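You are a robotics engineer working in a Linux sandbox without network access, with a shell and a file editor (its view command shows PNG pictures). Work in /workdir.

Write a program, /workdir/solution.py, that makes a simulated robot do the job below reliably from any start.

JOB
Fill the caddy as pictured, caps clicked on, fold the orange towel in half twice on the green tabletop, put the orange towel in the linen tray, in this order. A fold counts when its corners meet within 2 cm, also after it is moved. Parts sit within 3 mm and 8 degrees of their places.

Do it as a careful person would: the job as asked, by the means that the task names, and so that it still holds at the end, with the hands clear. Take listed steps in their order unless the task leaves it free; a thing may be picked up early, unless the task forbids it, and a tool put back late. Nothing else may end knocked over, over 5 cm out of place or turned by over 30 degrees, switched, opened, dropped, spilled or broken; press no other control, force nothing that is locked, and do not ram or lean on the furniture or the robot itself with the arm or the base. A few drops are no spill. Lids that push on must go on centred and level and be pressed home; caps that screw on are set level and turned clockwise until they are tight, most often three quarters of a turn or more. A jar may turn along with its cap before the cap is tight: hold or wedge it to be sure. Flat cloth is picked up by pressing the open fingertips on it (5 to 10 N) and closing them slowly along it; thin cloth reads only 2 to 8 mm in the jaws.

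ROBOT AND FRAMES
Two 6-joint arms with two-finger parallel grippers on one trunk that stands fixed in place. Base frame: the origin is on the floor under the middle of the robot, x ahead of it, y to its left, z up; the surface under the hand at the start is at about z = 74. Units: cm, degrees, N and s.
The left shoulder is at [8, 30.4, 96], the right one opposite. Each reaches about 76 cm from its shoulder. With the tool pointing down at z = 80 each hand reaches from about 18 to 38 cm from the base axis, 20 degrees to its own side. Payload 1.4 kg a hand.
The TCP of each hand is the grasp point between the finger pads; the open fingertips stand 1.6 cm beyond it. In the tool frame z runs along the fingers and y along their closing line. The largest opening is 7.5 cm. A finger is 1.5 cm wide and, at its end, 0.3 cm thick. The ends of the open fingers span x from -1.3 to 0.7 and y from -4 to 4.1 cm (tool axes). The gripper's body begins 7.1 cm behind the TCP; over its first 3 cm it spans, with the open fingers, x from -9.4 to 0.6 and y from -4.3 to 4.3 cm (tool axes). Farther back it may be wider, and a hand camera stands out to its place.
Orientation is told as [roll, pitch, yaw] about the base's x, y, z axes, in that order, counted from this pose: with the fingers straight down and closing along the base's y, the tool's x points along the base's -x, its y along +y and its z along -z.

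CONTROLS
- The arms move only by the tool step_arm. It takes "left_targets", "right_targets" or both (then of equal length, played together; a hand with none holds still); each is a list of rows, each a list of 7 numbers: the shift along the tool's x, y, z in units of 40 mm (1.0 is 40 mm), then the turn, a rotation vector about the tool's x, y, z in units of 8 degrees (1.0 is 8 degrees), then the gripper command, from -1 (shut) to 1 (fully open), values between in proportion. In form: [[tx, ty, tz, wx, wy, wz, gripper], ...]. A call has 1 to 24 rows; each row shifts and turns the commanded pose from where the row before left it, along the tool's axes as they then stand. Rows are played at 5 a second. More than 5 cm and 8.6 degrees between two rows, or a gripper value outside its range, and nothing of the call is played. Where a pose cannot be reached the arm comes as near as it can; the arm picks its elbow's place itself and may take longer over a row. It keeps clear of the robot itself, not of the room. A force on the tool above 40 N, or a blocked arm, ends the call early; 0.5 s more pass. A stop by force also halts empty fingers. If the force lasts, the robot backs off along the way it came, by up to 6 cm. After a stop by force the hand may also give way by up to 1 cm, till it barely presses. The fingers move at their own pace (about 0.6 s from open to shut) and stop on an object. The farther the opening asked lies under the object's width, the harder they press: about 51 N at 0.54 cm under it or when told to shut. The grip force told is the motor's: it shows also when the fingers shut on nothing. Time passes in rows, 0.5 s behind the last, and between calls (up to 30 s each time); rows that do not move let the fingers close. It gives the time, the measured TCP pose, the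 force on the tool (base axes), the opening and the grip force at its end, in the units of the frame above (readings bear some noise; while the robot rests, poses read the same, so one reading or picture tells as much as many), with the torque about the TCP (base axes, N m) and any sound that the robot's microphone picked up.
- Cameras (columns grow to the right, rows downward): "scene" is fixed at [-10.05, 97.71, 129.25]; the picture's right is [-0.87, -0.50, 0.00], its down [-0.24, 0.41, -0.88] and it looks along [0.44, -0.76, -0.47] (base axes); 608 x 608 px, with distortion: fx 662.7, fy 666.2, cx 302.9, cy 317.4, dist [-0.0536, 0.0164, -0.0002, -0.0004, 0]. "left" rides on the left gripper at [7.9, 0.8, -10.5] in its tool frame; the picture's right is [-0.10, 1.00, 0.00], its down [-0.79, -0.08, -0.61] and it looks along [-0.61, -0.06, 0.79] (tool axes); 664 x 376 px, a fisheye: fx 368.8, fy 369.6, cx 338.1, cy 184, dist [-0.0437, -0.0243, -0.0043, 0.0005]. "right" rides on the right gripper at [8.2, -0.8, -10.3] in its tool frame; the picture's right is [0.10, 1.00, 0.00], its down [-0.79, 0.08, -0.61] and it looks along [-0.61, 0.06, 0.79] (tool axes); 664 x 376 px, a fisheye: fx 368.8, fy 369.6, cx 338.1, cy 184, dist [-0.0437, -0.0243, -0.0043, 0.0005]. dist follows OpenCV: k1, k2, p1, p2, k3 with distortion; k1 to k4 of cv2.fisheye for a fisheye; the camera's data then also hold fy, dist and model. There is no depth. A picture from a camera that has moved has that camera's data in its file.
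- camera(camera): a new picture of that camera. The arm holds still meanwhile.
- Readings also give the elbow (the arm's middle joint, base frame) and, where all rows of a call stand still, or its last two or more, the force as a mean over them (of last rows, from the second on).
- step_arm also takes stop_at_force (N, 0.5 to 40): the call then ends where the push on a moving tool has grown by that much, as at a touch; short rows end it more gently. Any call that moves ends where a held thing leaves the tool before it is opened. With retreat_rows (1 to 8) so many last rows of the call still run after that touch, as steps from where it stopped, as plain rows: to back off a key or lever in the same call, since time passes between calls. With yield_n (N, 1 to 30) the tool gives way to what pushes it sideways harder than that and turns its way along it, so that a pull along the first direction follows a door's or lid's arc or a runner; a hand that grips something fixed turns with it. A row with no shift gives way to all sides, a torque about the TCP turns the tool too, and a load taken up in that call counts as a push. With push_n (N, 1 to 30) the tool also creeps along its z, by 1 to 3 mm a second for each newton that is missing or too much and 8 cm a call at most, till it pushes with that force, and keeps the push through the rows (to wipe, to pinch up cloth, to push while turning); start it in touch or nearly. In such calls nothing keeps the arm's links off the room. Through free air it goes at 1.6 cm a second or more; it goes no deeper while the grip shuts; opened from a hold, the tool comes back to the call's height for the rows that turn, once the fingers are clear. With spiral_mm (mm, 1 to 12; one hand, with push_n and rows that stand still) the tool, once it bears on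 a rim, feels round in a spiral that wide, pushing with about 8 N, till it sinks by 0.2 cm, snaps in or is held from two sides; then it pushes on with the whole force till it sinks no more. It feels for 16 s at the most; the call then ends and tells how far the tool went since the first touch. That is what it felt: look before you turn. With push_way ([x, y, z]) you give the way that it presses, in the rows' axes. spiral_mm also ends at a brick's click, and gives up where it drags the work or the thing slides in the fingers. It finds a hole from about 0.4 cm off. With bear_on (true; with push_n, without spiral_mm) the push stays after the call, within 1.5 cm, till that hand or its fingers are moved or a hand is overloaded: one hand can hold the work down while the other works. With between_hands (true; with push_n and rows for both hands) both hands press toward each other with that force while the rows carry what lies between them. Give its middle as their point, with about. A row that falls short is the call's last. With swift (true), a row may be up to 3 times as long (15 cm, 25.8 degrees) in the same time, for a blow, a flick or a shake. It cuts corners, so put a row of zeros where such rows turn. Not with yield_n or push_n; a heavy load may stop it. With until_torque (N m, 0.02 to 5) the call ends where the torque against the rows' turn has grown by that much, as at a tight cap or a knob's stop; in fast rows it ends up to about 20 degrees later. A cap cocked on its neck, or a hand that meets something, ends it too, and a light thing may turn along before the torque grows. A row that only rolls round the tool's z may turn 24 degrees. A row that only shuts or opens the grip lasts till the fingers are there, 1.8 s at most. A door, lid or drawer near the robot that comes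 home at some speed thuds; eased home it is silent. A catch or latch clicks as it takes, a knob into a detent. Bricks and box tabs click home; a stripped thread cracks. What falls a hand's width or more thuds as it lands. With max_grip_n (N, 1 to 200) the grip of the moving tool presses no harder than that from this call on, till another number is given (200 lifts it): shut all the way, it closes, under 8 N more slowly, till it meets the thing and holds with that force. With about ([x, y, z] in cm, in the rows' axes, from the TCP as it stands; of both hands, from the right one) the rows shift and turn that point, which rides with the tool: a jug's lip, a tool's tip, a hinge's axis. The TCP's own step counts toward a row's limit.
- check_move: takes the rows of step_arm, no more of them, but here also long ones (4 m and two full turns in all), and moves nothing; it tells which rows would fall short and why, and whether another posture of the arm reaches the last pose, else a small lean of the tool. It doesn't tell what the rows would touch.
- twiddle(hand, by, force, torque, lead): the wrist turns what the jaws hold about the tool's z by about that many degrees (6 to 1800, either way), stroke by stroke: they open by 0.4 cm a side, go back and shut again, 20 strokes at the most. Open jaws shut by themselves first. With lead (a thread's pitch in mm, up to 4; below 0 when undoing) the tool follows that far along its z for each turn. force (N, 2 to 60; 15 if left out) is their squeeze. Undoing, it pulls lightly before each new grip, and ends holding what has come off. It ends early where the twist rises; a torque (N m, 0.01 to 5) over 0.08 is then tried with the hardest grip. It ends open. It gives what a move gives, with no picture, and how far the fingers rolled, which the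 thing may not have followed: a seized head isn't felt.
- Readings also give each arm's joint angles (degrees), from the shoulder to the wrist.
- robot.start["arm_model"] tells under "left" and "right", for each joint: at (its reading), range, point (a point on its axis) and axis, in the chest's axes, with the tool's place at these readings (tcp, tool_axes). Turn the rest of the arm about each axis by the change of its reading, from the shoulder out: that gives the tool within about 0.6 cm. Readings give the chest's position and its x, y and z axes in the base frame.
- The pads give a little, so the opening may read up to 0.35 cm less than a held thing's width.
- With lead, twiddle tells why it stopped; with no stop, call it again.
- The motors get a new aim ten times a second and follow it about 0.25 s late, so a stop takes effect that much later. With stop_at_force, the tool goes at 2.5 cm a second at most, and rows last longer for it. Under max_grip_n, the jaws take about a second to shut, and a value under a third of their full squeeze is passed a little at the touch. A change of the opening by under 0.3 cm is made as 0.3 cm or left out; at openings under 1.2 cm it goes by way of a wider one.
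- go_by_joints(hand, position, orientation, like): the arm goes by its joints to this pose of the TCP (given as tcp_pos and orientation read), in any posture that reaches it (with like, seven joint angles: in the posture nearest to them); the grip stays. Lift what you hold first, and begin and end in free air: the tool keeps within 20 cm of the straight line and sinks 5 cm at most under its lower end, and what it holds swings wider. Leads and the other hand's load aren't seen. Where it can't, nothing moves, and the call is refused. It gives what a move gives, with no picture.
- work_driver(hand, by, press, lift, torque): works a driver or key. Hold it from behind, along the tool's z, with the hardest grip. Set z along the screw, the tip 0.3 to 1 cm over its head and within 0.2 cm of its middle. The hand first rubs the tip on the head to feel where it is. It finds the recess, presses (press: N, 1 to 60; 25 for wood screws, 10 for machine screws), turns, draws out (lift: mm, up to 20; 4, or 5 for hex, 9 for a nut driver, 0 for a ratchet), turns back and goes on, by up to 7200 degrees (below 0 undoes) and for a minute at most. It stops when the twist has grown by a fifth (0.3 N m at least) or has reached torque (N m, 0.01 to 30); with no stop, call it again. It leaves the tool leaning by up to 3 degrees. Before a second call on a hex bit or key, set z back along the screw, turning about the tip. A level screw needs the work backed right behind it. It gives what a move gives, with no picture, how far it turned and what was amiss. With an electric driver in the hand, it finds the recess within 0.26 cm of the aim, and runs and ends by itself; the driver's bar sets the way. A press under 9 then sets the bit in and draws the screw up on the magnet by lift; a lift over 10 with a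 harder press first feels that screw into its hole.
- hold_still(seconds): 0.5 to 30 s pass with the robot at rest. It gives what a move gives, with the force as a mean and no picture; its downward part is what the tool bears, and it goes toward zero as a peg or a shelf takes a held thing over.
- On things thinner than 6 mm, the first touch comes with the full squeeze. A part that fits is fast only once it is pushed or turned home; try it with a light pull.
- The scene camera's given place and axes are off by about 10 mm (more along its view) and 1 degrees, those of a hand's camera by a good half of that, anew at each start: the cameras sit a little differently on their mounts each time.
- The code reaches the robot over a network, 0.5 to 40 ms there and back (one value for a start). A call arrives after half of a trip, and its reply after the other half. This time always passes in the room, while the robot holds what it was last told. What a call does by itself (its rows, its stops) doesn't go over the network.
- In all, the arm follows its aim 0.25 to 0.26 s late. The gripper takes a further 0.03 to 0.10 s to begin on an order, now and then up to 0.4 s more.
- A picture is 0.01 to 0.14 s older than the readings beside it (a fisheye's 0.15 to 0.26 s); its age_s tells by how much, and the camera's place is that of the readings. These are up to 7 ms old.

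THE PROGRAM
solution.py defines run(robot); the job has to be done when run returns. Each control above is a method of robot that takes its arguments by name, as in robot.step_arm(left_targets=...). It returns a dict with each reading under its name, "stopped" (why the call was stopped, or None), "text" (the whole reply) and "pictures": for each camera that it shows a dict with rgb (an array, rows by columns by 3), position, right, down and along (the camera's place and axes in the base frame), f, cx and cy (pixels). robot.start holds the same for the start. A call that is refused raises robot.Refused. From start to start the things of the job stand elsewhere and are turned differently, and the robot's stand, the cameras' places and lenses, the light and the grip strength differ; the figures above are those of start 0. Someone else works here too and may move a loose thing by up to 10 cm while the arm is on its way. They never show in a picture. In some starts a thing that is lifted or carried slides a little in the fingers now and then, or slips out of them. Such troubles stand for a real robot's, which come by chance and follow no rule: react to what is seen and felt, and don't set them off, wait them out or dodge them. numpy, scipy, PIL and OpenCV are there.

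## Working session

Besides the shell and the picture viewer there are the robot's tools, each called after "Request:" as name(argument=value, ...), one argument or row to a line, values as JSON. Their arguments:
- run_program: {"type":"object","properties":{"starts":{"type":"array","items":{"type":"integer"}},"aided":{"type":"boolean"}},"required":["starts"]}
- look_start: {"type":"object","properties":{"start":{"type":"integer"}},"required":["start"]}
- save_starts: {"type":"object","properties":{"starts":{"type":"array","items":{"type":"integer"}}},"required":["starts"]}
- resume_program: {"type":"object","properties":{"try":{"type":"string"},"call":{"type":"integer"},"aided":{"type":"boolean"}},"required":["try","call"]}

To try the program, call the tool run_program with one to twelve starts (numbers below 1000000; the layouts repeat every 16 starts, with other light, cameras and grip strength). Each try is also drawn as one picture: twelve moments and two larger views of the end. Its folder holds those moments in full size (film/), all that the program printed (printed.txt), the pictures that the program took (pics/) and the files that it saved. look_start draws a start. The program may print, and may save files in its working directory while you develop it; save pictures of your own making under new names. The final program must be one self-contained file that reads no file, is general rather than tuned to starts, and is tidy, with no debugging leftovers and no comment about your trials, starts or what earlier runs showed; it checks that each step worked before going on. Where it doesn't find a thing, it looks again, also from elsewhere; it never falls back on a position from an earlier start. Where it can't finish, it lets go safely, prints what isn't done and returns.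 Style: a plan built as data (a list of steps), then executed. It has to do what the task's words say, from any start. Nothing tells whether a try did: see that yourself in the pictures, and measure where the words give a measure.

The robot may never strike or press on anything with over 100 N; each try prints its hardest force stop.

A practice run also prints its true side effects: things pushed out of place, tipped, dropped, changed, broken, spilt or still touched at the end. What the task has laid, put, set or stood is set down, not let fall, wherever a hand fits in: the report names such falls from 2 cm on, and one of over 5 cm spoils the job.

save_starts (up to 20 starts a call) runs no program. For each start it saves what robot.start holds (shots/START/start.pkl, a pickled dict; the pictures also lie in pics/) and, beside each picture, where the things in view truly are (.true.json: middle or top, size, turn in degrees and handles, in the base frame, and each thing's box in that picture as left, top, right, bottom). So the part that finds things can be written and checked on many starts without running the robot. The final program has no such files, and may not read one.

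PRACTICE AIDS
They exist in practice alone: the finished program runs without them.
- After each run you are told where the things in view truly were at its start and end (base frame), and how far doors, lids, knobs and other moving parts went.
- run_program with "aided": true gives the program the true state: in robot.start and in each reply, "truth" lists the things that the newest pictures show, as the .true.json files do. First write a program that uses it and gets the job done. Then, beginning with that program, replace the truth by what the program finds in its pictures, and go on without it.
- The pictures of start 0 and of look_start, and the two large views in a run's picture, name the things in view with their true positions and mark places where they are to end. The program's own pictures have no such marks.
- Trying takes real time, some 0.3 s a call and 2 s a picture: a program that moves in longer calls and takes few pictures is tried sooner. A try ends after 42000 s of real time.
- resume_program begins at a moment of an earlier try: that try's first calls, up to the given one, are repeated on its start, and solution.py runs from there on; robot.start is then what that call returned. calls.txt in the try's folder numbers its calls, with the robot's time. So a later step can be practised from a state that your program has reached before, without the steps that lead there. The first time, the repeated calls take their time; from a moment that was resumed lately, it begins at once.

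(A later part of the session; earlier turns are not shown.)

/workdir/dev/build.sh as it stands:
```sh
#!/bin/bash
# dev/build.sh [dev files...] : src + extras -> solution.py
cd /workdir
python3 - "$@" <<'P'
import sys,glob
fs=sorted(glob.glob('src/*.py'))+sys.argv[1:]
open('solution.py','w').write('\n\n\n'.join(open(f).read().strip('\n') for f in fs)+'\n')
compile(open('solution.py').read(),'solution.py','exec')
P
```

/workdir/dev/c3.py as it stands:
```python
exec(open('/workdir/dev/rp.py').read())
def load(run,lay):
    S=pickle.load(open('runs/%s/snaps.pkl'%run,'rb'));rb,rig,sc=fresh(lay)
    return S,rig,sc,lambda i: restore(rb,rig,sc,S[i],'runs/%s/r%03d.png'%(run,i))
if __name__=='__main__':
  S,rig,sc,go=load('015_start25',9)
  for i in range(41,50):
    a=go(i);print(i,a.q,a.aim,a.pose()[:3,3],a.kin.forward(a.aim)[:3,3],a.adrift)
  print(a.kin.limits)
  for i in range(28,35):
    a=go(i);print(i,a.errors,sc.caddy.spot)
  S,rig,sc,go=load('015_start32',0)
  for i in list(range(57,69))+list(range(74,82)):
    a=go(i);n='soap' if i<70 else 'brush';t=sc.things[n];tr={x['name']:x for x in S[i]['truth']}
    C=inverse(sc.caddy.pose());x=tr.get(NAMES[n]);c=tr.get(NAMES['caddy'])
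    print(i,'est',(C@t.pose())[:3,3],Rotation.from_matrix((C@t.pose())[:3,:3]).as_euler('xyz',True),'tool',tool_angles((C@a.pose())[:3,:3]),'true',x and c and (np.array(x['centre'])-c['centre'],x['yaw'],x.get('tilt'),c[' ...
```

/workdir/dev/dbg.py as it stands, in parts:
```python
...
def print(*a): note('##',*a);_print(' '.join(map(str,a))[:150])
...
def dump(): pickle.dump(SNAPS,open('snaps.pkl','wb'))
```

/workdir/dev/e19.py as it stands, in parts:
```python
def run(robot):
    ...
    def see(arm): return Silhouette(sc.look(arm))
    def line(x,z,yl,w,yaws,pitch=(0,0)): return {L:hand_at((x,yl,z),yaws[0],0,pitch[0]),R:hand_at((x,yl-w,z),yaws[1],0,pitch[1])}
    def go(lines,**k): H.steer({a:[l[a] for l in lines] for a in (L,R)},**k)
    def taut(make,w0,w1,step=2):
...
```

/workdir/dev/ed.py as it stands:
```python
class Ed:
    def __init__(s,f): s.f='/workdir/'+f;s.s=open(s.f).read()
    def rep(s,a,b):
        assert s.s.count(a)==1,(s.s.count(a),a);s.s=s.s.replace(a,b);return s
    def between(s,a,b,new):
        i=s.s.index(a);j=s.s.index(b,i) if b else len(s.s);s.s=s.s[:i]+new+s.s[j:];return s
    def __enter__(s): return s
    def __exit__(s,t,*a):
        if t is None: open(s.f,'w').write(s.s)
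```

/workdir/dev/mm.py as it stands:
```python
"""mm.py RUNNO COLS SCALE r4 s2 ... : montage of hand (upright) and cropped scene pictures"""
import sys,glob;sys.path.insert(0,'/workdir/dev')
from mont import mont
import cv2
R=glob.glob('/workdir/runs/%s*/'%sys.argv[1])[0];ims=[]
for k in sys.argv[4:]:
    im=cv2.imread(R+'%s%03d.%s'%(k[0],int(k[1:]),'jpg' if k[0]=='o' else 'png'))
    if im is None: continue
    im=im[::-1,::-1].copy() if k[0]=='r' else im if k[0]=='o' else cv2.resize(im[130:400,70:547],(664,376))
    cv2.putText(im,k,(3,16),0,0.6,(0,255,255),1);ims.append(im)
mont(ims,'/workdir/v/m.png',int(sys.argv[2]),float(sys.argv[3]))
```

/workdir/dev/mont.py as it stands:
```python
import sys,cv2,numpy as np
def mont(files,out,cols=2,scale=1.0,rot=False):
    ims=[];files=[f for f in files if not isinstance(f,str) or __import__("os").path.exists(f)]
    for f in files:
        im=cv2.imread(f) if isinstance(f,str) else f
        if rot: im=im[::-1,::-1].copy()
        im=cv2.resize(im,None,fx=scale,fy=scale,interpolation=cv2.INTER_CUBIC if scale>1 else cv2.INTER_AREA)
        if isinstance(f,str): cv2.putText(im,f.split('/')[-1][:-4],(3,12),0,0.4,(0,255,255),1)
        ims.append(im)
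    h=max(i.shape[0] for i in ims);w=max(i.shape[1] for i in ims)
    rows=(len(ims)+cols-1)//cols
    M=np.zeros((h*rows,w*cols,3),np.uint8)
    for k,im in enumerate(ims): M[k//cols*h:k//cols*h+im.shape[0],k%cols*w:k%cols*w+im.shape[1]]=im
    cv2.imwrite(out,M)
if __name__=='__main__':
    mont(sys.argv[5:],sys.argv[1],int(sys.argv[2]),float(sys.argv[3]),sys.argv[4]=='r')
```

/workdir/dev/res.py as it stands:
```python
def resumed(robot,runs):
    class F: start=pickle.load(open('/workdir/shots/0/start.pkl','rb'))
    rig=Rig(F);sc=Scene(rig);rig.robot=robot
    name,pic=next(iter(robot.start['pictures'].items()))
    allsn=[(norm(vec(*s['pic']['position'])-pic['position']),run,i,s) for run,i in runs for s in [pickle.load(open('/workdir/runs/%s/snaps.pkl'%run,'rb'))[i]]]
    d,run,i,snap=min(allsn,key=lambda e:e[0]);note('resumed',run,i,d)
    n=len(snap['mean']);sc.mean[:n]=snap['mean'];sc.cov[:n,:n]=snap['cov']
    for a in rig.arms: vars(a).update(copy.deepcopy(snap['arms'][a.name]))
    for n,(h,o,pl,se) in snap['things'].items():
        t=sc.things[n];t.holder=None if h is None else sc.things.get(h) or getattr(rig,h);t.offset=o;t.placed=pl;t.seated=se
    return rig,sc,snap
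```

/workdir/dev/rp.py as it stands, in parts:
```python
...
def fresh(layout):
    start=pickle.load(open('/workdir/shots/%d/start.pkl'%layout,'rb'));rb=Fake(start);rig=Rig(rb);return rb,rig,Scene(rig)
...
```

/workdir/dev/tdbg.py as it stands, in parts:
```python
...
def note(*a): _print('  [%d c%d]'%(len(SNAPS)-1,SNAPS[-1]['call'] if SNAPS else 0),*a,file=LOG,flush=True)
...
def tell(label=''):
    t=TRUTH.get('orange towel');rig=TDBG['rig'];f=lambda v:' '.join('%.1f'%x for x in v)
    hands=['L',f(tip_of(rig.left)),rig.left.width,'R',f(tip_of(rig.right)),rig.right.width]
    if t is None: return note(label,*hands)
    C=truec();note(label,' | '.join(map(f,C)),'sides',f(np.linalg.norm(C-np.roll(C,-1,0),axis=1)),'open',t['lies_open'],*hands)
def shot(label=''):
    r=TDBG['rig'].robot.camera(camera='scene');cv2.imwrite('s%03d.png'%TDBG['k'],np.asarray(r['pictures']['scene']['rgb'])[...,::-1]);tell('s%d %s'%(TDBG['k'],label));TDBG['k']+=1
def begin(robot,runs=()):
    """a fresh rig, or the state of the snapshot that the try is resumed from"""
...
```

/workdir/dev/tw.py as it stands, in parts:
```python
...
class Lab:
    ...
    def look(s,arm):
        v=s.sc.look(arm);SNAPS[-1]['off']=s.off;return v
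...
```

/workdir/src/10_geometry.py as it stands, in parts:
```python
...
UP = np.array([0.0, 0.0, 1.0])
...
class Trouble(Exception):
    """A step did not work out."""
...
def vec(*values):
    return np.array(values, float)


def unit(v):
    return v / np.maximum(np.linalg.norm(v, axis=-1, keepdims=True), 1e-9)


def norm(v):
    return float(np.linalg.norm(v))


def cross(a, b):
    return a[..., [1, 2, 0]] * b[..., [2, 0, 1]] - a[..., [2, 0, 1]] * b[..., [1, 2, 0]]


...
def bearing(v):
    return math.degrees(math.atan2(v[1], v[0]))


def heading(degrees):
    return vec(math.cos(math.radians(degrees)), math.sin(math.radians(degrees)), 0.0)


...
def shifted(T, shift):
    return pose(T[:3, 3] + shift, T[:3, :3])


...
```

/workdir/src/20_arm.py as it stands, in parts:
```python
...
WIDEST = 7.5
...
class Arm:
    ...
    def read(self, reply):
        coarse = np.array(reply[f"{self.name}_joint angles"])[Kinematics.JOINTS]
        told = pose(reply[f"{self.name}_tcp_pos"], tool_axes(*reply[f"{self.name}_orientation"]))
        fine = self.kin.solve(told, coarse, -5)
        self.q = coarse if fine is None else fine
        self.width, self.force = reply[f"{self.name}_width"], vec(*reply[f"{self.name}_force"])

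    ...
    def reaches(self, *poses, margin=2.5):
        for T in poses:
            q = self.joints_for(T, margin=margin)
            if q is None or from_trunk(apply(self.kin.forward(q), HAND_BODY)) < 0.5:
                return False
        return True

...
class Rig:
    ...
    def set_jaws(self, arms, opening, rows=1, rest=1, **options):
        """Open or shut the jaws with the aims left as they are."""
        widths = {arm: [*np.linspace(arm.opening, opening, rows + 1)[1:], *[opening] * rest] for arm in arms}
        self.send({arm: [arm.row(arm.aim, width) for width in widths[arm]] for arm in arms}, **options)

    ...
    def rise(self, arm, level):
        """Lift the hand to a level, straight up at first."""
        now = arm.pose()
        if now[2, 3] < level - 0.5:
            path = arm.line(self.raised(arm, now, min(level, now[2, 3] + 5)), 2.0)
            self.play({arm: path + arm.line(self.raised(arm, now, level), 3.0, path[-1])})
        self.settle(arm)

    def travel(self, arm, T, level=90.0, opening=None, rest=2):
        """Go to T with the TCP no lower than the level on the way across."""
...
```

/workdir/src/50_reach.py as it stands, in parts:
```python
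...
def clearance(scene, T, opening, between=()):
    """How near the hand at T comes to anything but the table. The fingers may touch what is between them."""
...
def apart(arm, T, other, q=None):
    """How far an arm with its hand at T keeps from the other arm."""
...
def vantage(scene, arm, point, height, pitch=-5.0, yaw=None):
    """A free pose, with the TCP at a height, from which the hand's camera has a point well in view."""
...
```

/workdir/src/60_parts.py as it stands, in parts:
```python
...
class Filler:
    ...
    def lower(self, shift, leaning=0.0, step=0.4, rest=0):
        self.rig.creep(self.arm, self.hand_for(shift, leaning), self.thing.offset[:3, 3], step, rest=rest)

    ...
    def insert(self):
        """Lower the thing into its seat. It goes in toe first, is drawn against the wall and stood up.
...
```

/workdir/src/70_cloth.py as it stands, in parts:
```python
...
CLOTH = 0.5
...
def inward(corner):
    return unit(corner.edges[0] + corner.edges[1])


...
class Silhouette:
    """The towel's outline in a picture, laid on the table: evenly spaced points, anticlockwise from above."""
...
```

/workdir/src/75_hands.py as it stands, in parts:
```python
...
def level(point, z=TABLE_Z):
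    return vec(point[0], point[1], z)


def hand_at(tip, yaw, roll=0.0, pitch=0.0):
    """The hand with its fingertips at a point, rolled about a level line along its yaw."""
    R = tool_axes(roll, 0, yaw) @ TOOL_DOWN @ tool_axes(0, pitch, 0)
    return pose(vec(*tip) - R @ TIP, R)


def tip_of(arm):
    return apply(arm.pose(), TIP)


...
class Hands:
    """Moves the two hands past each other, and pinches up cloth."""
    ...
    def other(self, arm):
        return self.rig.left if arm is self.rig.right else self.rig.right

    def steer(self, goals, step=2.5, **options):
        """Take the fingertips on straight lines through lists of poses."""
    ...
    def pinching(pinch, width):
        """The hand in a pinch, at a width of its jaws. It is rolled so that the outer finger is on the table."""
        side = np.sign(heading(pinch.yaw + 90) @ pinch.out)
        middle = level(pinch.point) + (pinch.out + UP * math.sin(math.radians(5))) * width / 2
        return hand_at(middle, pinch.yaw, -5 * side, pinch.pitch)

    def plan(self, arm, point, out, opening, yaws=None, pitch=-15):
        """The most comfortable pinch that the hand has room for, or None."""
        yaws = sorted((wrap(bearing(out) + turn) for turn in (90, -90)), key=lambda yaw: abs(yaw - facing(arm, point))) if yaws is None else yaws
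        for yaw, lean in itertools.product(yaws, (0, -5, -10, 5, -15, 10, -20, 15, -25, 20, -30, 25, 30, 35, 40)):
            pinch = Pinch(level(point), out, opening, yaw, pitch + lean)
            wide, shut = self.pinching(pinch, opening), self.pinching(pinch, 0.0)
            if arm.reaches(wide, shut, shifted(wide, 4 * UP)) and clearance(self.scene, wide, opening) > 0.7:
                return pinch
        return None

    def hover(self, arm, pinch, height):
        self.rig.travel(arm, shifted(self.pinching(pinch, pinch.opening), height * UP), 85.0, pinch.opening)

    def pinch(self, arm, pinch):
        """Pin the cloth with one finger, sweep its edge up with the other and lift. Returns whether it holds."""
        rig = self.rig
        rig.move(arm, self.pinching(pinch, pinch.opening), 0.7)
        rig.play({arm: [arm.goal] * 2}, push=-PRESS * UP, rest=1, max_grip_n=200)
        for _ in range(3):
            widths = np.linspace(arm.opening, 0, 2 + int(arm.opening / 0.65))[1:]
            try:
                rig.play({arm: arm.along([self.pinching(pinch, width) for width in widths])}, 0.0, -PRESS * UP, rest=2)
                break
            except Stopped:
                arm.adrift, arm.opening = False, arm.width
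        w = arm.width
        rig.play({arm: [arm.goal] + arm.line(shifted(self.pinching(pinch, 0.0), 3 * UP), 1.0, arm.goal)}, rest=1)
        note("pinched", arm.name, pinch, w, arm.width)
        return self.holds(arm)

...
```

```bash
cd /workdir && python3 - <<'E'
import sys;sys.path.insert(0,'dev')
from ed import Ed
with Ed('src/75_hands.py') as e:
    e.rep('''            if arm.reaches(wide, shut, shifted(wide, 4 * UP)) and clearance(self.scene, wide, opening) > 0.7:
''','''            poses = wide, shut, shifted(wide, 4 * UP)
            if (arm.reaches(*poses) and clearance(self.scene, wide, opening) > 0.7
                    and min(apart(arm, T, self.other(arm)) for T in poses) > 1.0):
''')
    e.rep('''        self.rig.travel(arm, shifted(self.pinching(pinch, pinch.opening), height * UP), 85.0, pinch.opening)
''','''        """Come in from the hand's own side, to a height above a pinch."""
        T = shifted(self.pinching(pinch, pinch.opening), height * UP)
        aside = unit((tip_of(arm) - T[:3, 3]) * (1, 1, 0)) * min(5.0, norm((tip_of(arm) - T[:3, 3])[:2]))
        self.steer({arm: [shifted(T, aside + 3 * UP), T]}, 3.0, opening=pinch.opening, rest=2)
''')
E
cat > dev/lab2.py <<'E'
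def setup(robot,runs=()):
    global rig,sc,L,R,H
    rig,sc,snap=begin(robot,runs);L,R=rig.arms;H=Hands(rig,sc);return snap
def see(arm): return Silhouette(sc.look(arm))
def go(lines,**k): H.steer({a:[l[a] for l in lines] for a in lines[0]},**k)
def taut(make,w0,w1,step=2,lim=1.2):
    for w in np.arange(w0,w1,step):
        go([make(w)],rest=1);got=(tip_of(L)-tip_of(R))[1];note('  w',w,round(got,2),L.width,R.width)
        if w-got>lim: break
    return got
def corners(arm,thick=CLOTH):
    cs=[c for c in Silhouette(sc.look(arm),thick).corners() if c.flaw<0.9];note('corners',arm.name,[(c.point[:2].round(1).tolist(),round(c.angle),round(float(c.flaw),2),round(bearing(inward(c)))) for c in cs]);return cs
def take(arm,c,toward,depth=3.8,side=1.5,gap=1.2,pitch=-15):
    for k in range(2):
        i=int(np.argmax(c.edges@unit(level(toward)-c.point)));along=c.edges[i];into=cross(UP,along)*(1-2*i)
        p=H.plan(arm,c.point+depth*into+side*along,-into,depth+gap,[bearing(along)],pitch)
        if k==0:
            H.hover(arm,p,2.5);c=min(corners(arm)+[c._replace(point=c.point+1.5*UP)],key=lambda d:norm(d.point-c.point));c=c._replace(point=level(c.point))
    ok=H.pinch(arm,p);see(arm);tell('took');return p
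PITCH={'left':-15,'right':-15}
def sheet(x,z,y,w,fwd=0,yaw=0):
    u=heading(yaw+90)
    for f in range(fwd,130,2):
        P={a:hand_at(vec(x,y,z)+a.side*u*w/2,yaw-90*a.side,a.side*f,PITCH[a.name]) for a in (L,R)}
        if all(a.reaches(T,margin=3) for a,T in P.items()): return P
    raise Trouble('no sheet pose %s'%((x,y,z),))
def run(robot):
    try: body(robot)
    except Exception as e:
        import traceback;print('TROUBLE',e);note(' < '.join('%s:%d'%(f.name,f.lineno) for f in traceback.extract_tb(e.__traceback__)[::-1]))
    finally: dump()
E
cat > dev/e20.py <<'E'
def body(robot):
    setup(robot,['034_start5'])
    H.steer({L:[hand_at((57,9,89),-30)]},rest=1)
    cs=[c for c in corners(R) if c.point[0]<50]
    p=take(R,cs[0],vec(57,6,74));PITCH['right']=p.pitch
    H.steer({L:[hand_at((54,10,96),-45)],R:[hand_at((40,-4,86),30,0,-20)]})
    go([sheet(44,102,-6,21)],rest=1);shot()
    w=taut(lambda w:sheet(44,102,-6,w),21,34,1,0.9)-0.3
    go([sheet(42,114,-6,w),sheet(40,126,-6,w)],rest=8);shot('hang');see(L);see(R)
    go([sheet(29,126,-6,w)],rest=10);shot()
    go([sheet(29,122,-6,w),sheet(38,119,-6,w)],step=1.5);shot()
    go([sheet(46,112,-6,w),sheet(58,99,-6,w)],step=2,rest=2);shot();corners(L);corners(R)
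E
dev/build.sh dev/dbg.py dev/res.py dev/tdbg.py dev/lab2.py dev/e20.py; cat > dev/lg.sh <<'E'
#!/bin/bash
# lg.sh RUNNO : the log of a run
for f in /workdir/runs/$1*/log.txt; do echo "== $f"; sed 's/array//g;s/np.float64//g;s/  */ /g' $f | cut -c1-${2:-230}; done
E
chmod +x dev/lg.sh; sed -i 's/note("pinched", arm.name, pinch, w, arm.width)/note("pinched", arm.name, pinch.point[:2], round(pinch.yaw), pinch.pitch, w, arm.width)/' src/75_hands.py; dev/build.sh dev/dbg.py dev/res.py dev/tdbg.py dev/lab2.py dev/e20.py; sed -n 86,89p runs/034_start5/calls.txt
```

```text
86 146.7 s step_arm
87 149.6 s step_arm
88 149.6 s camera
89 150.8 s step_arm
```

Request:
resume_program(
  try="034_start5",
  call=88,
  aided=true,
)

```text
start 5: the program ran to its end; ended at 187 s after 29 calls; force stops 0; side effects: kit towel is still touched; picture: runs/035_start5/film.png
truly, at the start (base frame, cm): shampoo bottle middle [40.8, 48.7, 79.1], turned -102.0 degrees; shower gel bottle middle [39.7, 38.6, 79.1], turned -61.0 degrees; conditioner bottle middle [42.8, 18.5, 79.1], turned 176.0 degrees; tooth mug middle [32.6, 51.9, 77.5], turned 15.0 degrees; guest soap middle [33.6, 62.7, 75.1], turned -150.0 degrees; small nail brush middle [26.9, 22.4, 75.2], turned -50.0 degrees; shower coin middle [42.4, 28.9, 75.8], turned -113.0 degrees; blue bottle cap middle [49.3, 56.6, 75.0], turned 50.0 degrees; green bottle cap middle [35.4, 31.1, 75.0], turned 165.0 degrees; pink bottle cap middle [29.6, 39.9, 75.0], turned 172.0 degrees; orange towel middle [50.1, -6.4, 76.1], its own corners [[49.3, -0.8, 74.2], [58.5, -14.3, 74.3], [51.1, -19.2, 75.3], [43.6, 4.9, 74.3]], 26% lying open; green tabletop top [57.0, 4.0, 74.0], turned 90.0 degrees; kit basket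 top [39.9, -37.8, 74.4], turned -92.0 degrees; token holder middle [42.6, 28.8, 74.7], turned -113.0 degrees; linen tray middle [39.9, -37.8, 76.2], turned -92.0 degrees
truly, at the end (base frame, cm): shampoo bottle middle [40.8, 48.7, 79.1], turned -102.0 degrees; shower gel bottle middle [39.7, 38.6, 79.1], turned -61.0 degrees; conditioner bottle middle [42.8, 18.5, 79.1], turned 176.0 degrees; tooth mug middle [32.6, 51.9, 77.5], turned 15.0 degrees; guest soap middle [33.6, 62.7, 75.1], turned -150.0 degrees; small nail brush middle [26.9, 22.4, 75.2], turned -50.0 degrees; shower coin middle [42.4, 28.9, 75.8], turned -113.0 degrees; blue bottle cap middle [49.3, 56.6, 75.0], turned 50.0 degrees; green bottle cap middle [35.4, 31.1, 75.0], turned 165.0 degrees; pink bottle cap middle [29.6, 39.9, 75.0], turned 172.0 degrees; orange towel middle [54.6, -5.5, 82.9], its own corners [[57.8, 8.1, 99.0], [51.0, 7.1, 74.3], [34.9, -15.8, 74.3], [58.5, -17.0, 99.2]], 36% lying open; green tabletop top [57.0, 4.0, 74.0], turned 90.0 degrees; kit basket top [39.9, -37.8, 74.4], turned -92.0 degrees; token holder middle [42.6, 28.8, 74.7], turned -113.0 degrees; linen tray middle [39.9, -37.8, 76.2], turned -92.0 degrees; shower caddy middle [55.0, 41.5, 75.7], turned -90.0 degrees
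```

```bash
cd /workdir; dev/lg.sh 035
```

```text
== /workdir/runs/035_start5/log.txt
 [-1 c0] resumed 034_start5 16 0.02236067977499345
 [0 c90] corners right [([42.8, 8.9], 99, 0.35, -37)]
 [1 c92] corners right [([42.6, 8.8], 101, 0.63, -40)]
 [1 c92] pinched right [44.79 5.37] 10 -35 0.49 0.49
 [2 c97] took 55.5 10.7 87.3 | 57.3 -32.8 74.3 | 52.5 -16.0 74.9 | 42.3 6.5 76.6 sides 45.4 17.5 24.8 17.5 open 0.36 L 56.9 8.9 88.3 0.49 R 44.7 5.2 76.8 0.49
 [2 c97] s0 43.4 6.9 101.9 | 52.0 -23.4 74.3 | 47.5 -13.0 83.6 | 44.1 -16.6 101.4 sides 41.9 14.7 18.5 23.5 open 0.2 L 44.3 4.4 102.2 0.49 R 43.9 -16.5 101.5 0.49
 [2 c97] w 21 20.7 0.49 0.49
 [2 c97] w 22 21.61 0.49 0.49
 [2 c97] w 23 22.6 0.49 0.49
 [2 c97] w 24 23.16 0.49 0.49
 [2 c97] w 25 24.03 0.49 0.49
 [2 c97] s1 hang 38.7 7.7 125.8 | 46.8 4.3 86.9 | 42.0 -18.5 79.7 | 40.0 -17.9 126.1 sides 39.9 24.4 46.4 25.6 open 0.09 L 40.1 5.8 125.6 0.49 R 39.6 -18.0 126.4 0.49
 [4 c109] s2 27.0 7.2 126.1 | 35.8 3.3 87.2 | 31.5 -17.3 79.3 | 28.7 -18.5 125.5 sides 40.1 22.5 46.3 25.8 open 0.1 L 28.8 5.7 126.0 0.49 R 28.2 -18.2 126.1 0.49
 [4 c109] s3 36.9 7.4 118.8 | 47.1 3.3 79.7 | 34.4 -15.9 74.3 | 38.5 -18.0 118.1 sides 40.6 23.6 44.0 25.5 open 0.1 L 38.2 5.5 118.6 0.49 R 38.0 -17.8 118.4 0.49
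 [4 c109] s4 57.8 8.1 99.0 | 51.0 7.1 74.3 | 34.9 -15.8 74.3 | 58.5 -17.0 99.2 sides 25.6 28.0 34.3 25.1 open 0.36 L 58.1 5.7 99.5 0.49 R 58.1 -17.6 99.0 0.49
 [5 c116] corners left [([51.2, 5.9], 95, 0.33, -117), ([33.7, -17.0], 90, 0.44, 25)]
 [6 c117] corners right [([51.5, 4.5], 96, 0.46, -119)]
```

```bash
cd /workdir && python3 - <<'E'
import sys;sys.path.insert(0,'dev')
from ed import Ed
with Ed('dev/mm.py') as e:
    e.rep("im=cv2.imread(R+'%s%03d.%s'%(k[0],","im=cv2.imread(R+'%s%03d.%s'%(k[0].lower(),")
    e.rep("cv2.resize(im[130:400,70:547],(664,376))","cv2.resize(im[0:344] if k[0]=='S' else im[130:400,70:547],(664,376))")
E
python3 dev/mm.py 035 3 0.8 r1 r2 S0 S1 r3 r4 S4 r5 r6
```

```text
(no output)
```

View /workdir/v/m.png

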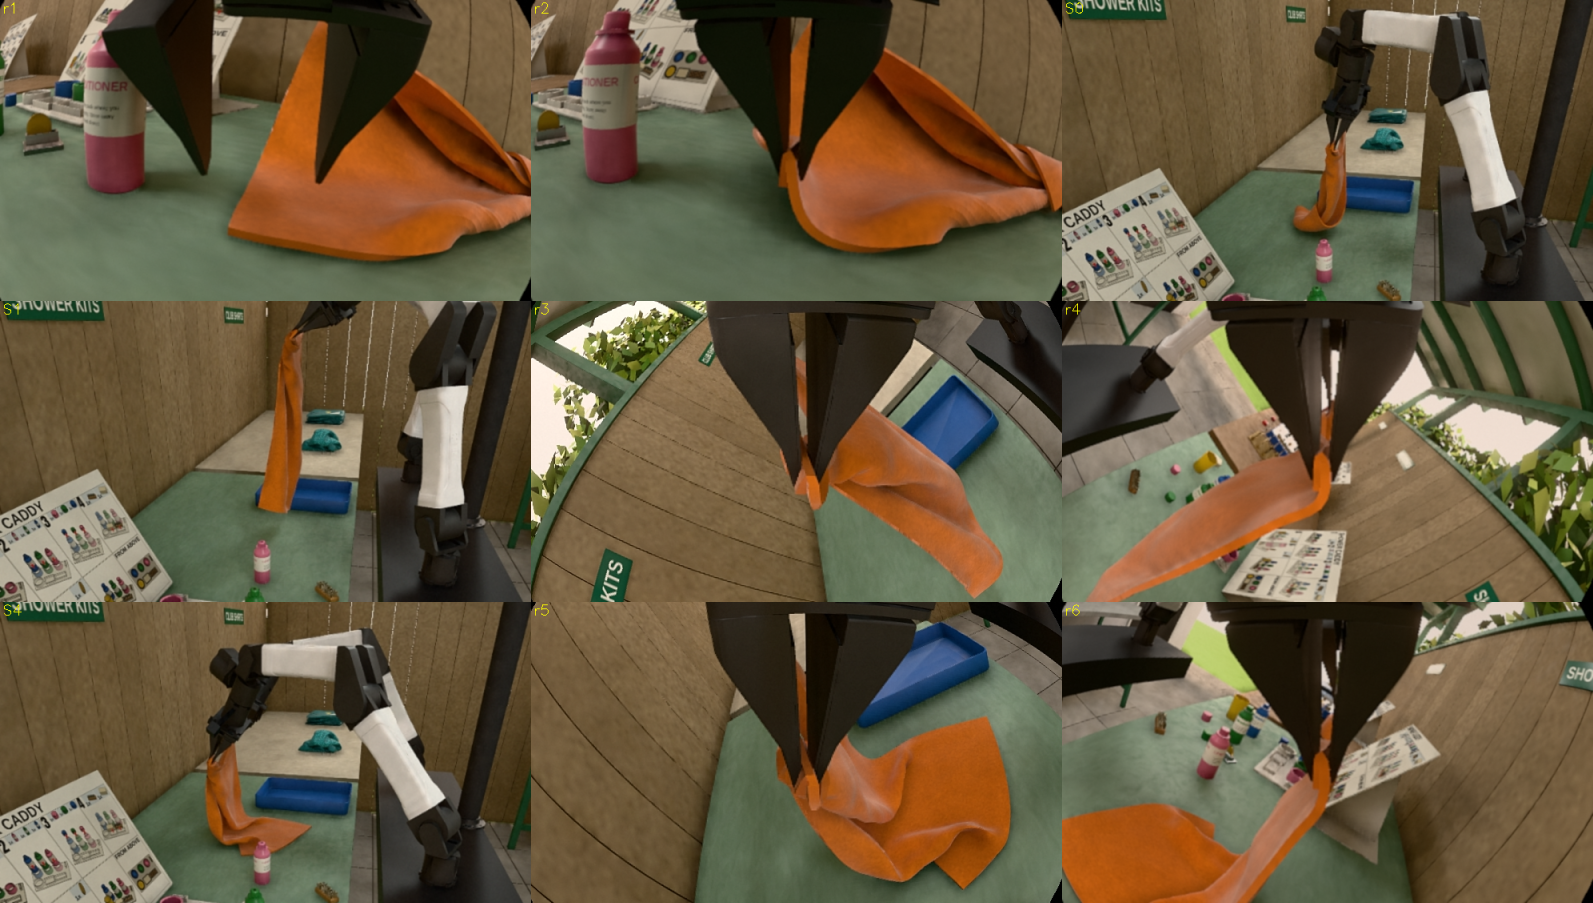

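```bash
cd /workdir
python3 - <<'E'
import sys;sys.path.insert(0,'dev')
from ed import Ed
with Ed('dev/lab2.py') as e:
    e.rep("[bearing(along)],pitch)","[bearing(along*way)],pitch)")
    e.rep("gap=1.2,pitch=-15):","gap=1.2,pitch=-15,way=1):")
    e.rep("yaw-90*a.side,a.side*f,PITCH","yaw-90,f,PITCH")
    e.rep("def run(robot):","""def line(x,z,yl,w,yaws,pitch=(0,0)): return {L:hand_at((x,yl,z),yaws[0],0,pitch[0]),R:hand_at((x,yl-w,z),yaws[1],0,pitch[1])}
def run(robot):""")
E
cat > dev/e20.py <<'E'
def body(robot):
    setup(robot,['034_start5']);yl=6;yaws=(10,0)
    w=taut(lambda w:line(45,106,yl,w,yaws),38,60)-1
    go([line(56,105,yl,w,yaws)],rest=8);shot('hang')
    go([line(56,101,yl,w,yaws),line(41,96,yl,w,yaws),line(31,88,yl,w,yaws),line(27,81,yl,w-2,yaws)],step=2,rest=1);shot('laid')
    H.steer({L:[hand_at((26,yl+2,79),80)]},rest=1)
    rig.set_jaws([R],WIDEST,rest=2);rig.rise(R,90);rig.travel(R,vantage(sc,R,vec(48,yl-6,74),90,0,60),90)
    cs=[c for c in corners(R) if c.point[1]>yl-22 and c.point[0]<62]
    p=take(R,cs[0],tip_of(L),pitch=0,way=-1);PITCH['right']=p.pitch
    H.steer({L:[hand_at((28,8,90),30),hand_at((34,8,100),-40,0,-15)],R:[hand_at((48,-2,90),-20,0,-15),hand_at((50,-8,100),-45,0,-15)]})
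    go([sheet(44,102,-8,24)],rest=1);shot()
    w=taut(lambda w:sheet(44,102,-8,w),24,34,1,0.9)-0.3
    go([sheet(42,114,-8,w),sheet(40,124,-8,w),sheet(29,124,-8,w)],rest=10);shot('hang');see(L);see(R)
    go([sheet(29,121.5,-8,w),sheet(38,118.5,-8,w)],step=1.5);shot()
    go([sheet(46,112,-8,w),sheet(58,99,-8,w)],step=2,rest=2);shot();corners(L);corners(R)
E
dev/build.sh dev/dbg.py dev/res.py dev/tdbg.py dev/lab2.py dev/e20.py
```

```text
(no output)
```

Request:
resume_program(
  try="034_start5",
  call=71,
  aided=true,
)

```text
start 5: the program ran to its end; ended at 177 s after 29 calls; force stops 0; side effects: kit towel is still touched; picture: runs/036_start5/film.png
truly, at the start (base frame, cm): shampoo bottle middle [40.8, 48.7, 79.1], turned -102.0 degrees; shower gel bottle middle [39.7, 38.6, 79.1], turned -61.0 degrees; conditioner bottle middle [42.8, 18.5, 79.1], turned 176.0 degrees; tooth mug middle [32.6, 51.9, 77.5], turned 15.0 degrees; guest soap middle [33.6, 62.7, 75.1], turned -150.0 degrees; small nail brush middle [26.9, 22.4, 75.2], turned -50.0 degrees; shower coin middle [42.4, 28.9, 75.8], turned -113.0 degrees; blue bottle cap middle [49.3, 56.6, 75.0], turned 50.0 degrees; green bottle cap middle [35.4, 31.1, 75.0], turned 165.0 degrees; pink bottle cap middle [29.6, 39.9, 75.0], turned 172.0 degrees; orange towel middle [50.1, -6.4, 76.1], its own corners [[49.3, -0.8, 74.2], [58.5, -14.3, 74.3], [51.1, -19.2, 75.3], [43.6, 4.9, 74.3]], 26% lying open; green tabletop top [57.0, 4.0, 74.0], turned 90.0 degrees; kit basket top [39.9, -37.8, 74.4], turned -92.0 degrees; token holder middle [42.6, 28.8, 74.7], turned -113.0 degrees; linen tray middle [39.9, -37.8, 76.2], turned -92.0 degrees
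truly, at the end (base frame, cm): shampoo bottle middle [40.8, 48.7, 79.1], turned -102.0 degrees; shower gel bottle middle [39.7, 38.6, 79.1], turned -61.0 degrees; conditioner bottle middle [42.8, 18.5, 79.1], turned 176.0 degrees; tooth mug middle [32.6, 51.9, 77.5], turned 15.0 degrees; guest soap middle [33.6, 62.7, 75.1], turned -150.0 degrees; small nail brush middle [26.9, 22.4, 75.2], turned -50.0 degrees; shower coin middle [42.4, 28.9, 75.8], turned -113.0 degrees; blue bottle cap middle [49.3, 56.6, 75.0], turned 50.0 degrees; green bottle cap middle [35.4, 31.1, 75.0], turned 165.0 degrees; pink bottle cap middle [29.6, 39.9, 75.0], turned 172.0 degrees; orange towel middle [38.1, -7.1, 84.1], its own corners [[42.9, 7.9, 101.8], [18.7, -11.4, 72.8], [26.3, 1.0, 77.9], [44.4, -20.3, 102.5]], 32% lying open; green tabletop top [57.0, 4.0, 74.0], turned 90.0 degrees; kit basket top [39.9, -37.8, 74.4], turned -92.0 degrees; linen tray middle [39.9, -37.8, 76.2], turned -92.0 degrees; token holder middle [42.6, 28.8, 74.7], turned -113.0 degrees
TROUBLE no sheet pose (29, -8, 124)
```

```bash
cd /workdir; dev/lg.sh 036
```

```text
== /workdir/runs/036_start5/log.txt
 [-1 c0] resumed 034_start5 15 0.009999999999990905
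 [-1 c0] w 38 38.02 0.49 0.46
 [-1 c0] w 40 40.08 0.49 0.46
 [-1 c0] w 42 41.75 0.49 0.46
 [-1 c0] w 44 43.67 0.49 0.46
 [-1 c0] w 46 44.34 0.49 0.46
 [-1 c0] s0 hang 54.6 6.6 103.4 | 59.9 -35.4 106.2 | 54.2 -22.8 94.2 | 61.6 9.5 80.8 sides 42.4 18.3 35.7 23.8 open 0.21 L 55.9 6.1 104.7 0.49 R 55.8 -37.1 105.2 0.46
 [-1 c0] s1 laid 24.5 6.7 81.2 | 31.1 -35.0 79.6 | 25.0 -23.2 74.3 | 49.4 8.5 74.4 sides 42.2 14.3 40.0 25.9 open 0.55 L 27.2 5.7 81.1 0.49 R 27.1 -35.4 80.8 0.46
 [0 c85] corners right [([50.2, 6.9], 94, 0.4, -143)]
 [0 c85] APART 0.42251023987195746
 [1 c87] corners right [([50.2, 7.0], 93, 0.34, -144)]
 [1 c87] pinched right [47.99 3.59] -11 -30 0.53 0.53
 [2 c92] took 24.2 7.3 79.7 | 29.1 -30.5 74.7 | 25.8 -20.6 74.3 | 48.0 5.4 77.7 sides 38.4 10.4 34.4 24.0 open 0.55 L 26.0 7.7 79.3 0.49 R 47.7 3.6 76.8 0.53
 [2 c92] APART 0.3396867597514927
 [2 c92] APART 0.1592702175280244
 [2 c92] s2 42.3 6.9 102.2 | 18.9 -12.0 72.0 | 26.7 1.7 77.5 | 43.5 -19.0 101.5 sides 42.6 16.7 35.9 25.9 open 0.31 L 43.9 4.0 102.0 0.49 R 44.0 -20.0 101.5 0.46
 [2 c92] APART 0.3433227546814602
 [2 c92] w 24 23.78 0.49 0.46
 [2 c92] APART 0.9917286107343756
 [2 c92] w 25 25.14 0.49 0.46
 [2 c92] APART 1.743601627199256
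 [2 c92] w 26 25.86 0.49 0.46
 [2 c92] APART 1.7601677952513886
 [2 c92] w 27 26.4 0.49 0.46
 [2 c92] w 28 26.76 0.49 0.46
 [2 c92] ## TROUBLE no sheet pose (29, -8, 124)
 [2 c92] sheet:1953 < body:1974 < run:1956
```

```bash
cd /workdir && cat > dev/g2.py <<'E'
__name__='x'
exec(open('/workdir/dev/c3.py').read())
rb,rig,sc=fresh(5);L,R=rig.arms
for y in (-21,-30):
  for yaw,pitch in ((-90,-30),(-90,-10),(-75,-20)):
    print(y,yaw,pitch)
    for z in (123,112,99,87,76):
        row=[]
        for x in (29,34,40,50,58):
            ok=[f for f in range(-30,121,5) if R.reaches(hand_at((x,y,z),yaw,f,pitch))]
            row.append('%9s'%('%d..%d'%(ok[0],ok[-1]) if ok else '-'))
        print(z,*row)
E
python3 dev/g2.py 2>&1; python3 dev/mm.py 036 3 0.7 r0 r1 r2
```

```text
-21 -90 -30
123         -    90..95   80..110   55..115   65..120
112         -    90..90   80..100   40..105   45..105
99         -         -    80..90    20..90    25..95
87         -  -15..-15   -10..80     0..80    15..85
76  -30..-25  -30..-15   -25..-5   -10..75    10..80
-21 -90 -10
123   80..120   50..120   50..120   50..120   60..120
112    80..95   30..100   30..105   30..105   40..110
99     5..80     5..75     5..85    10..90    20..95
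87   -30..20   -25..55   -15..65    -5..75    10..80
76   -30..20   -30..45   -30..55   -15..65     5..75
-21 -75 -20
123   55..120   50..120   45..120   50..120   55..120
112   35..100   30..100   25..110   30..110   40..110
99     5..65     0..75     5..80    10..90    20..95
87   -25..50   -20..50   -15..65    -5..75     5..80
76   -30..35   -30..45   -30..55   -15..65     0..75
-30 -90 -30
123   85..120   55..120   50..120   50..120   60..120
112    85..95   35..100   30..105   30..105   40..110
99     5..35     5..75     5..80    10..90    20..95
87   -30..35   -20..55   -15..65    -5..75    10..80
76   -30..30   -30..45   -30..55   -15..65     0..75
-30 -90 -10
123   50..120   45..120   45..120   50..120   55..120
112    30..90   25..100   25..110   30..110   40..110
99     0..60     0..65     0..80    10..90    20..95
87   -30..40   -25..50   -20..60    -5..75     5..80
76   -30..25   -30..35   -30..50   -15..65     0..70
-30 -75 -20
123   45..120   45..120   45..120   45..120   55..120
112    25..90   25..105   20..110   25..110   35..110
99    -5..60    -5..65     0..80     5..90    15..95
87   -30..35   -30..50   -20..60   -10..75     5..80
76   -30..25   -30..35   -30..50   -20..60     0..70
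```

View /workdir/v/m.png

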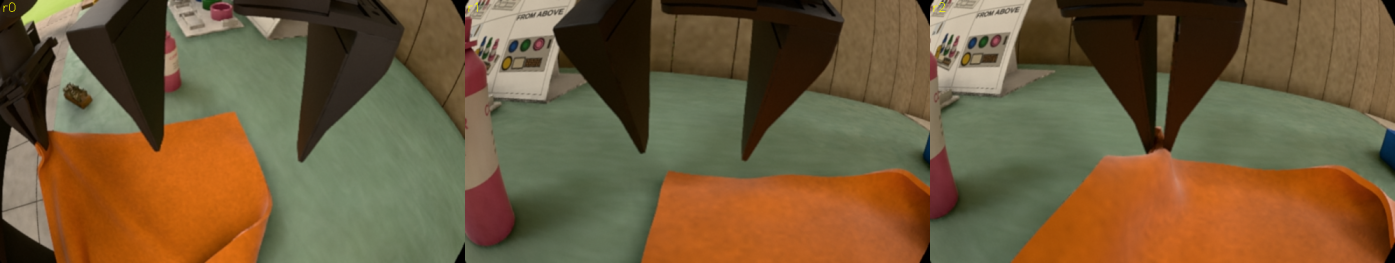

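```bash
cd /workdir && cat > dev/e20.py <<'E'
def body(robot):
    setup(robot,['036_start5']);PITCH['right']=-12;y=-9;w=26.5
    H.steer({L:[hand_at((30,8,90),30),hand_at((36,8,102),-40,0,-15)],R:[hand_at((50,-2,90),-20,0,-15),hand_at((52,-9,102),-45,0,-15)]})
    go([sheet(46,108,y,w-1)])
    go([sheet(44,116,y,w),sheet(40,124,y,w),sheet(30,124,y,w)],rest=10);shot('hang')
    go([sheet(30,121.5,y,w),sheet(38,118.5,y,w)],step=1.5);shot()
    go([sheet(46,112,y,w),sheet(58,97,y,w)],step=2,rest=2);shot();cs=corners(L);corners(R)
    a,b=sorted([c.point for c in cs if c.point[0]<45][:2],key=lambda p:-p[1]);m=(a+b)/2;yaw=bearing(a-b)-90;f=heading(yaw)
    def at(d,z,fwd=0): p=m+d*f;return sheet(p[0],z,p[1],w,fwd,yaw)
    go([at(24,95),at(14,89.5),at(7,82)],step=1.5,rest=2);shot();corners(L);corners(R)
    go([at(3.7,76)],step=1,rest=2);shot();corners(L);corners(R)
    go([at(1.2,76.2)],step=0.5,opening=5,rest=3);shot('open');see(L);see(R)
    go([at(1.2,86)],step=1,rest=3);shot('up');corners(L,1);corners(R,1)
E
dev/build.sh dev/dbg.py dev/res.py dev/tdbg.py dev/lab2.py dev/e20.py
```

```text
(no output)
```

Request:
resume_program(
  try="036_start5",
  call=92,
  aided=true,
)

```text
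start 5: the program ran to its end; ended at 182 s after 10 calls; force stops 0; side effects: kit towel is still touched; picture: runs/037_start5/film.png
truly, at the start (base frame, cm): shampoo bottle middle [40.8, 48.7, 79.1], turned -102.0 degrees; shower gel bottle middle [39.7, 38.6, 79.1], turned -61.0 degrees; conditioner bottle middle [42.8, 18.5, 79.1], turned 176.0 degrees; tooth mug middle [32.6, 51.9, 77.5], turned 15.0 degrees; guest soap middle [33.6, 62.7, 75.1], turned -150.0 degrees; small nail brush middle [26.9, 22.4, 75.2], turned -50.0 degrees; shower coin middle [42.4, 28.9, 75.8], turned -113.0 degrees; blue bottle cap middle [49.3, 56.6, 75.0], turned 50.0 degrees; green bottle cap middle [35.4, 31.1, 75.0], turned 165.0 degrees; pink bottle cap middle [29.6, 39.9, 75.0], turned 172.0 degrees; orange towel middle [50.1, -6.4, 76.1], its own corners [[49.3, -0.8, 74.2], [58.5, -14.3, 74.3], [51.1, -19.2, 75.3], [43.6, 4.9, 74.3]], 26% lying open; green tabletop top [57.0, 4.0, 74.0], turned 90.0 degrees; kit basket top [39.9, -37.8, 74.4], turned -92.0 degrees; token holder middle [42.6, 28.8, 74.7], turned -113.0 degrees; linen tray middle [39.9, -37.8, 76.2], turned -92.0 degrees
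truly, at the end (base frame, cm): shampoo bottle middle [40.8, 48.7, 79.1], turned -102.0 degrees; shower gel bottle middle [39.7, 38.6, 79.1], turned -61.0 degrees; conditioner bottle middle [42.8, 18.5, 79.1], turned 176.0 degrees; tooth mug middle [32.6, 51.9, 77.5], turned 15.0 degrees; guest soap middle [33.6, 62.7, 75.1], turned -150.0 degrees; small nail brush middle [26.9, 22.4, 75.2], turned -50.0 degrees; blue bottle cap middle [49.3, 56.6, 75.0], turned 50.0 degrees; green bottle cap middle [35.4, 31.1, 75.0], turned 165.0 degrees; pink bottle cap middle [29.6, 39.9, 75.0], turned 172.0 degrees; orange towel middle [49.7, -6.0, 81.0], its own corners [[57.8, 6.6, 97.3], [29.4, 8.1, 74.5], [31.6, -21.4, 74.7], [58.2, -20.7, 97.6]], 60% lying open; green tabletop top [57.0, 4.0, 74.0], turned 90.0 degrees; kit basket top [39.9, -37.8, 74.4], turned -92.0 degrees; linen tray middle [39.9, -37.8, 76.2], turned -92.0 degrees; shower caddy middle [55.0, 41.5, 75.7], turned -90.0 degrees
TROUBLE not enough values to unpack (expected 2, got 1)
```

```bash
cd /workdir; dev/lg.sh 037
```

```text
== /workdir/runs/037_start5/log.txt
 [-1 c0] resumed 036_start5 2 0.024494897427827633
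 [-1 c0] APART 0.19351164095080922
 [-1 c0] APART 0.4659517453611947
 [-1 c0] s0 hang 28.2 5.9 124.2 | 30.3 6.2 77.5 | 28.9 -21.2 76.6 | 29.2 -21.9 123.4 sides 46.7 27.5 46.8 27.8 open 0.07 L 30.1 4.1 124.1 0.49 R 29.5 -22.5 123.6 0.46
 [-1 c0] s1 36.9 6.1 118.5 | 28.7 7.4 74.4 | 30.2 -22.1 74.4 | 37.9 -21.4 118.6 sides 44.9 29.5 44.9 27.5 open 0.2 L 38.2 4.1 118.3 0.49 R 37.9 -22.2 118.1 0.46
 [-1 c0] s2 57.8 6.6 97.3 | 29.4 8.1 74.5 | 31.6 -21.4 74.7 | 58.2 -20.7 97.6 sides 36.5 29.6 35.1 27.3 open 0.59 L 58.0 4.3 97.9 0.49 R 58.0 -22.3 96.5 0.46
 [0 c101] corners left [([29.7, -23.1], 79, 0.57, 49)]
 [1 c102] corners right [([80.7, -45.0], 102, 0.85, 134)]
 [1 c102] ## TROUBLE not enough values to unpack (expected 2, got 1)
 [1 c102] body:1969 < run:1956
```

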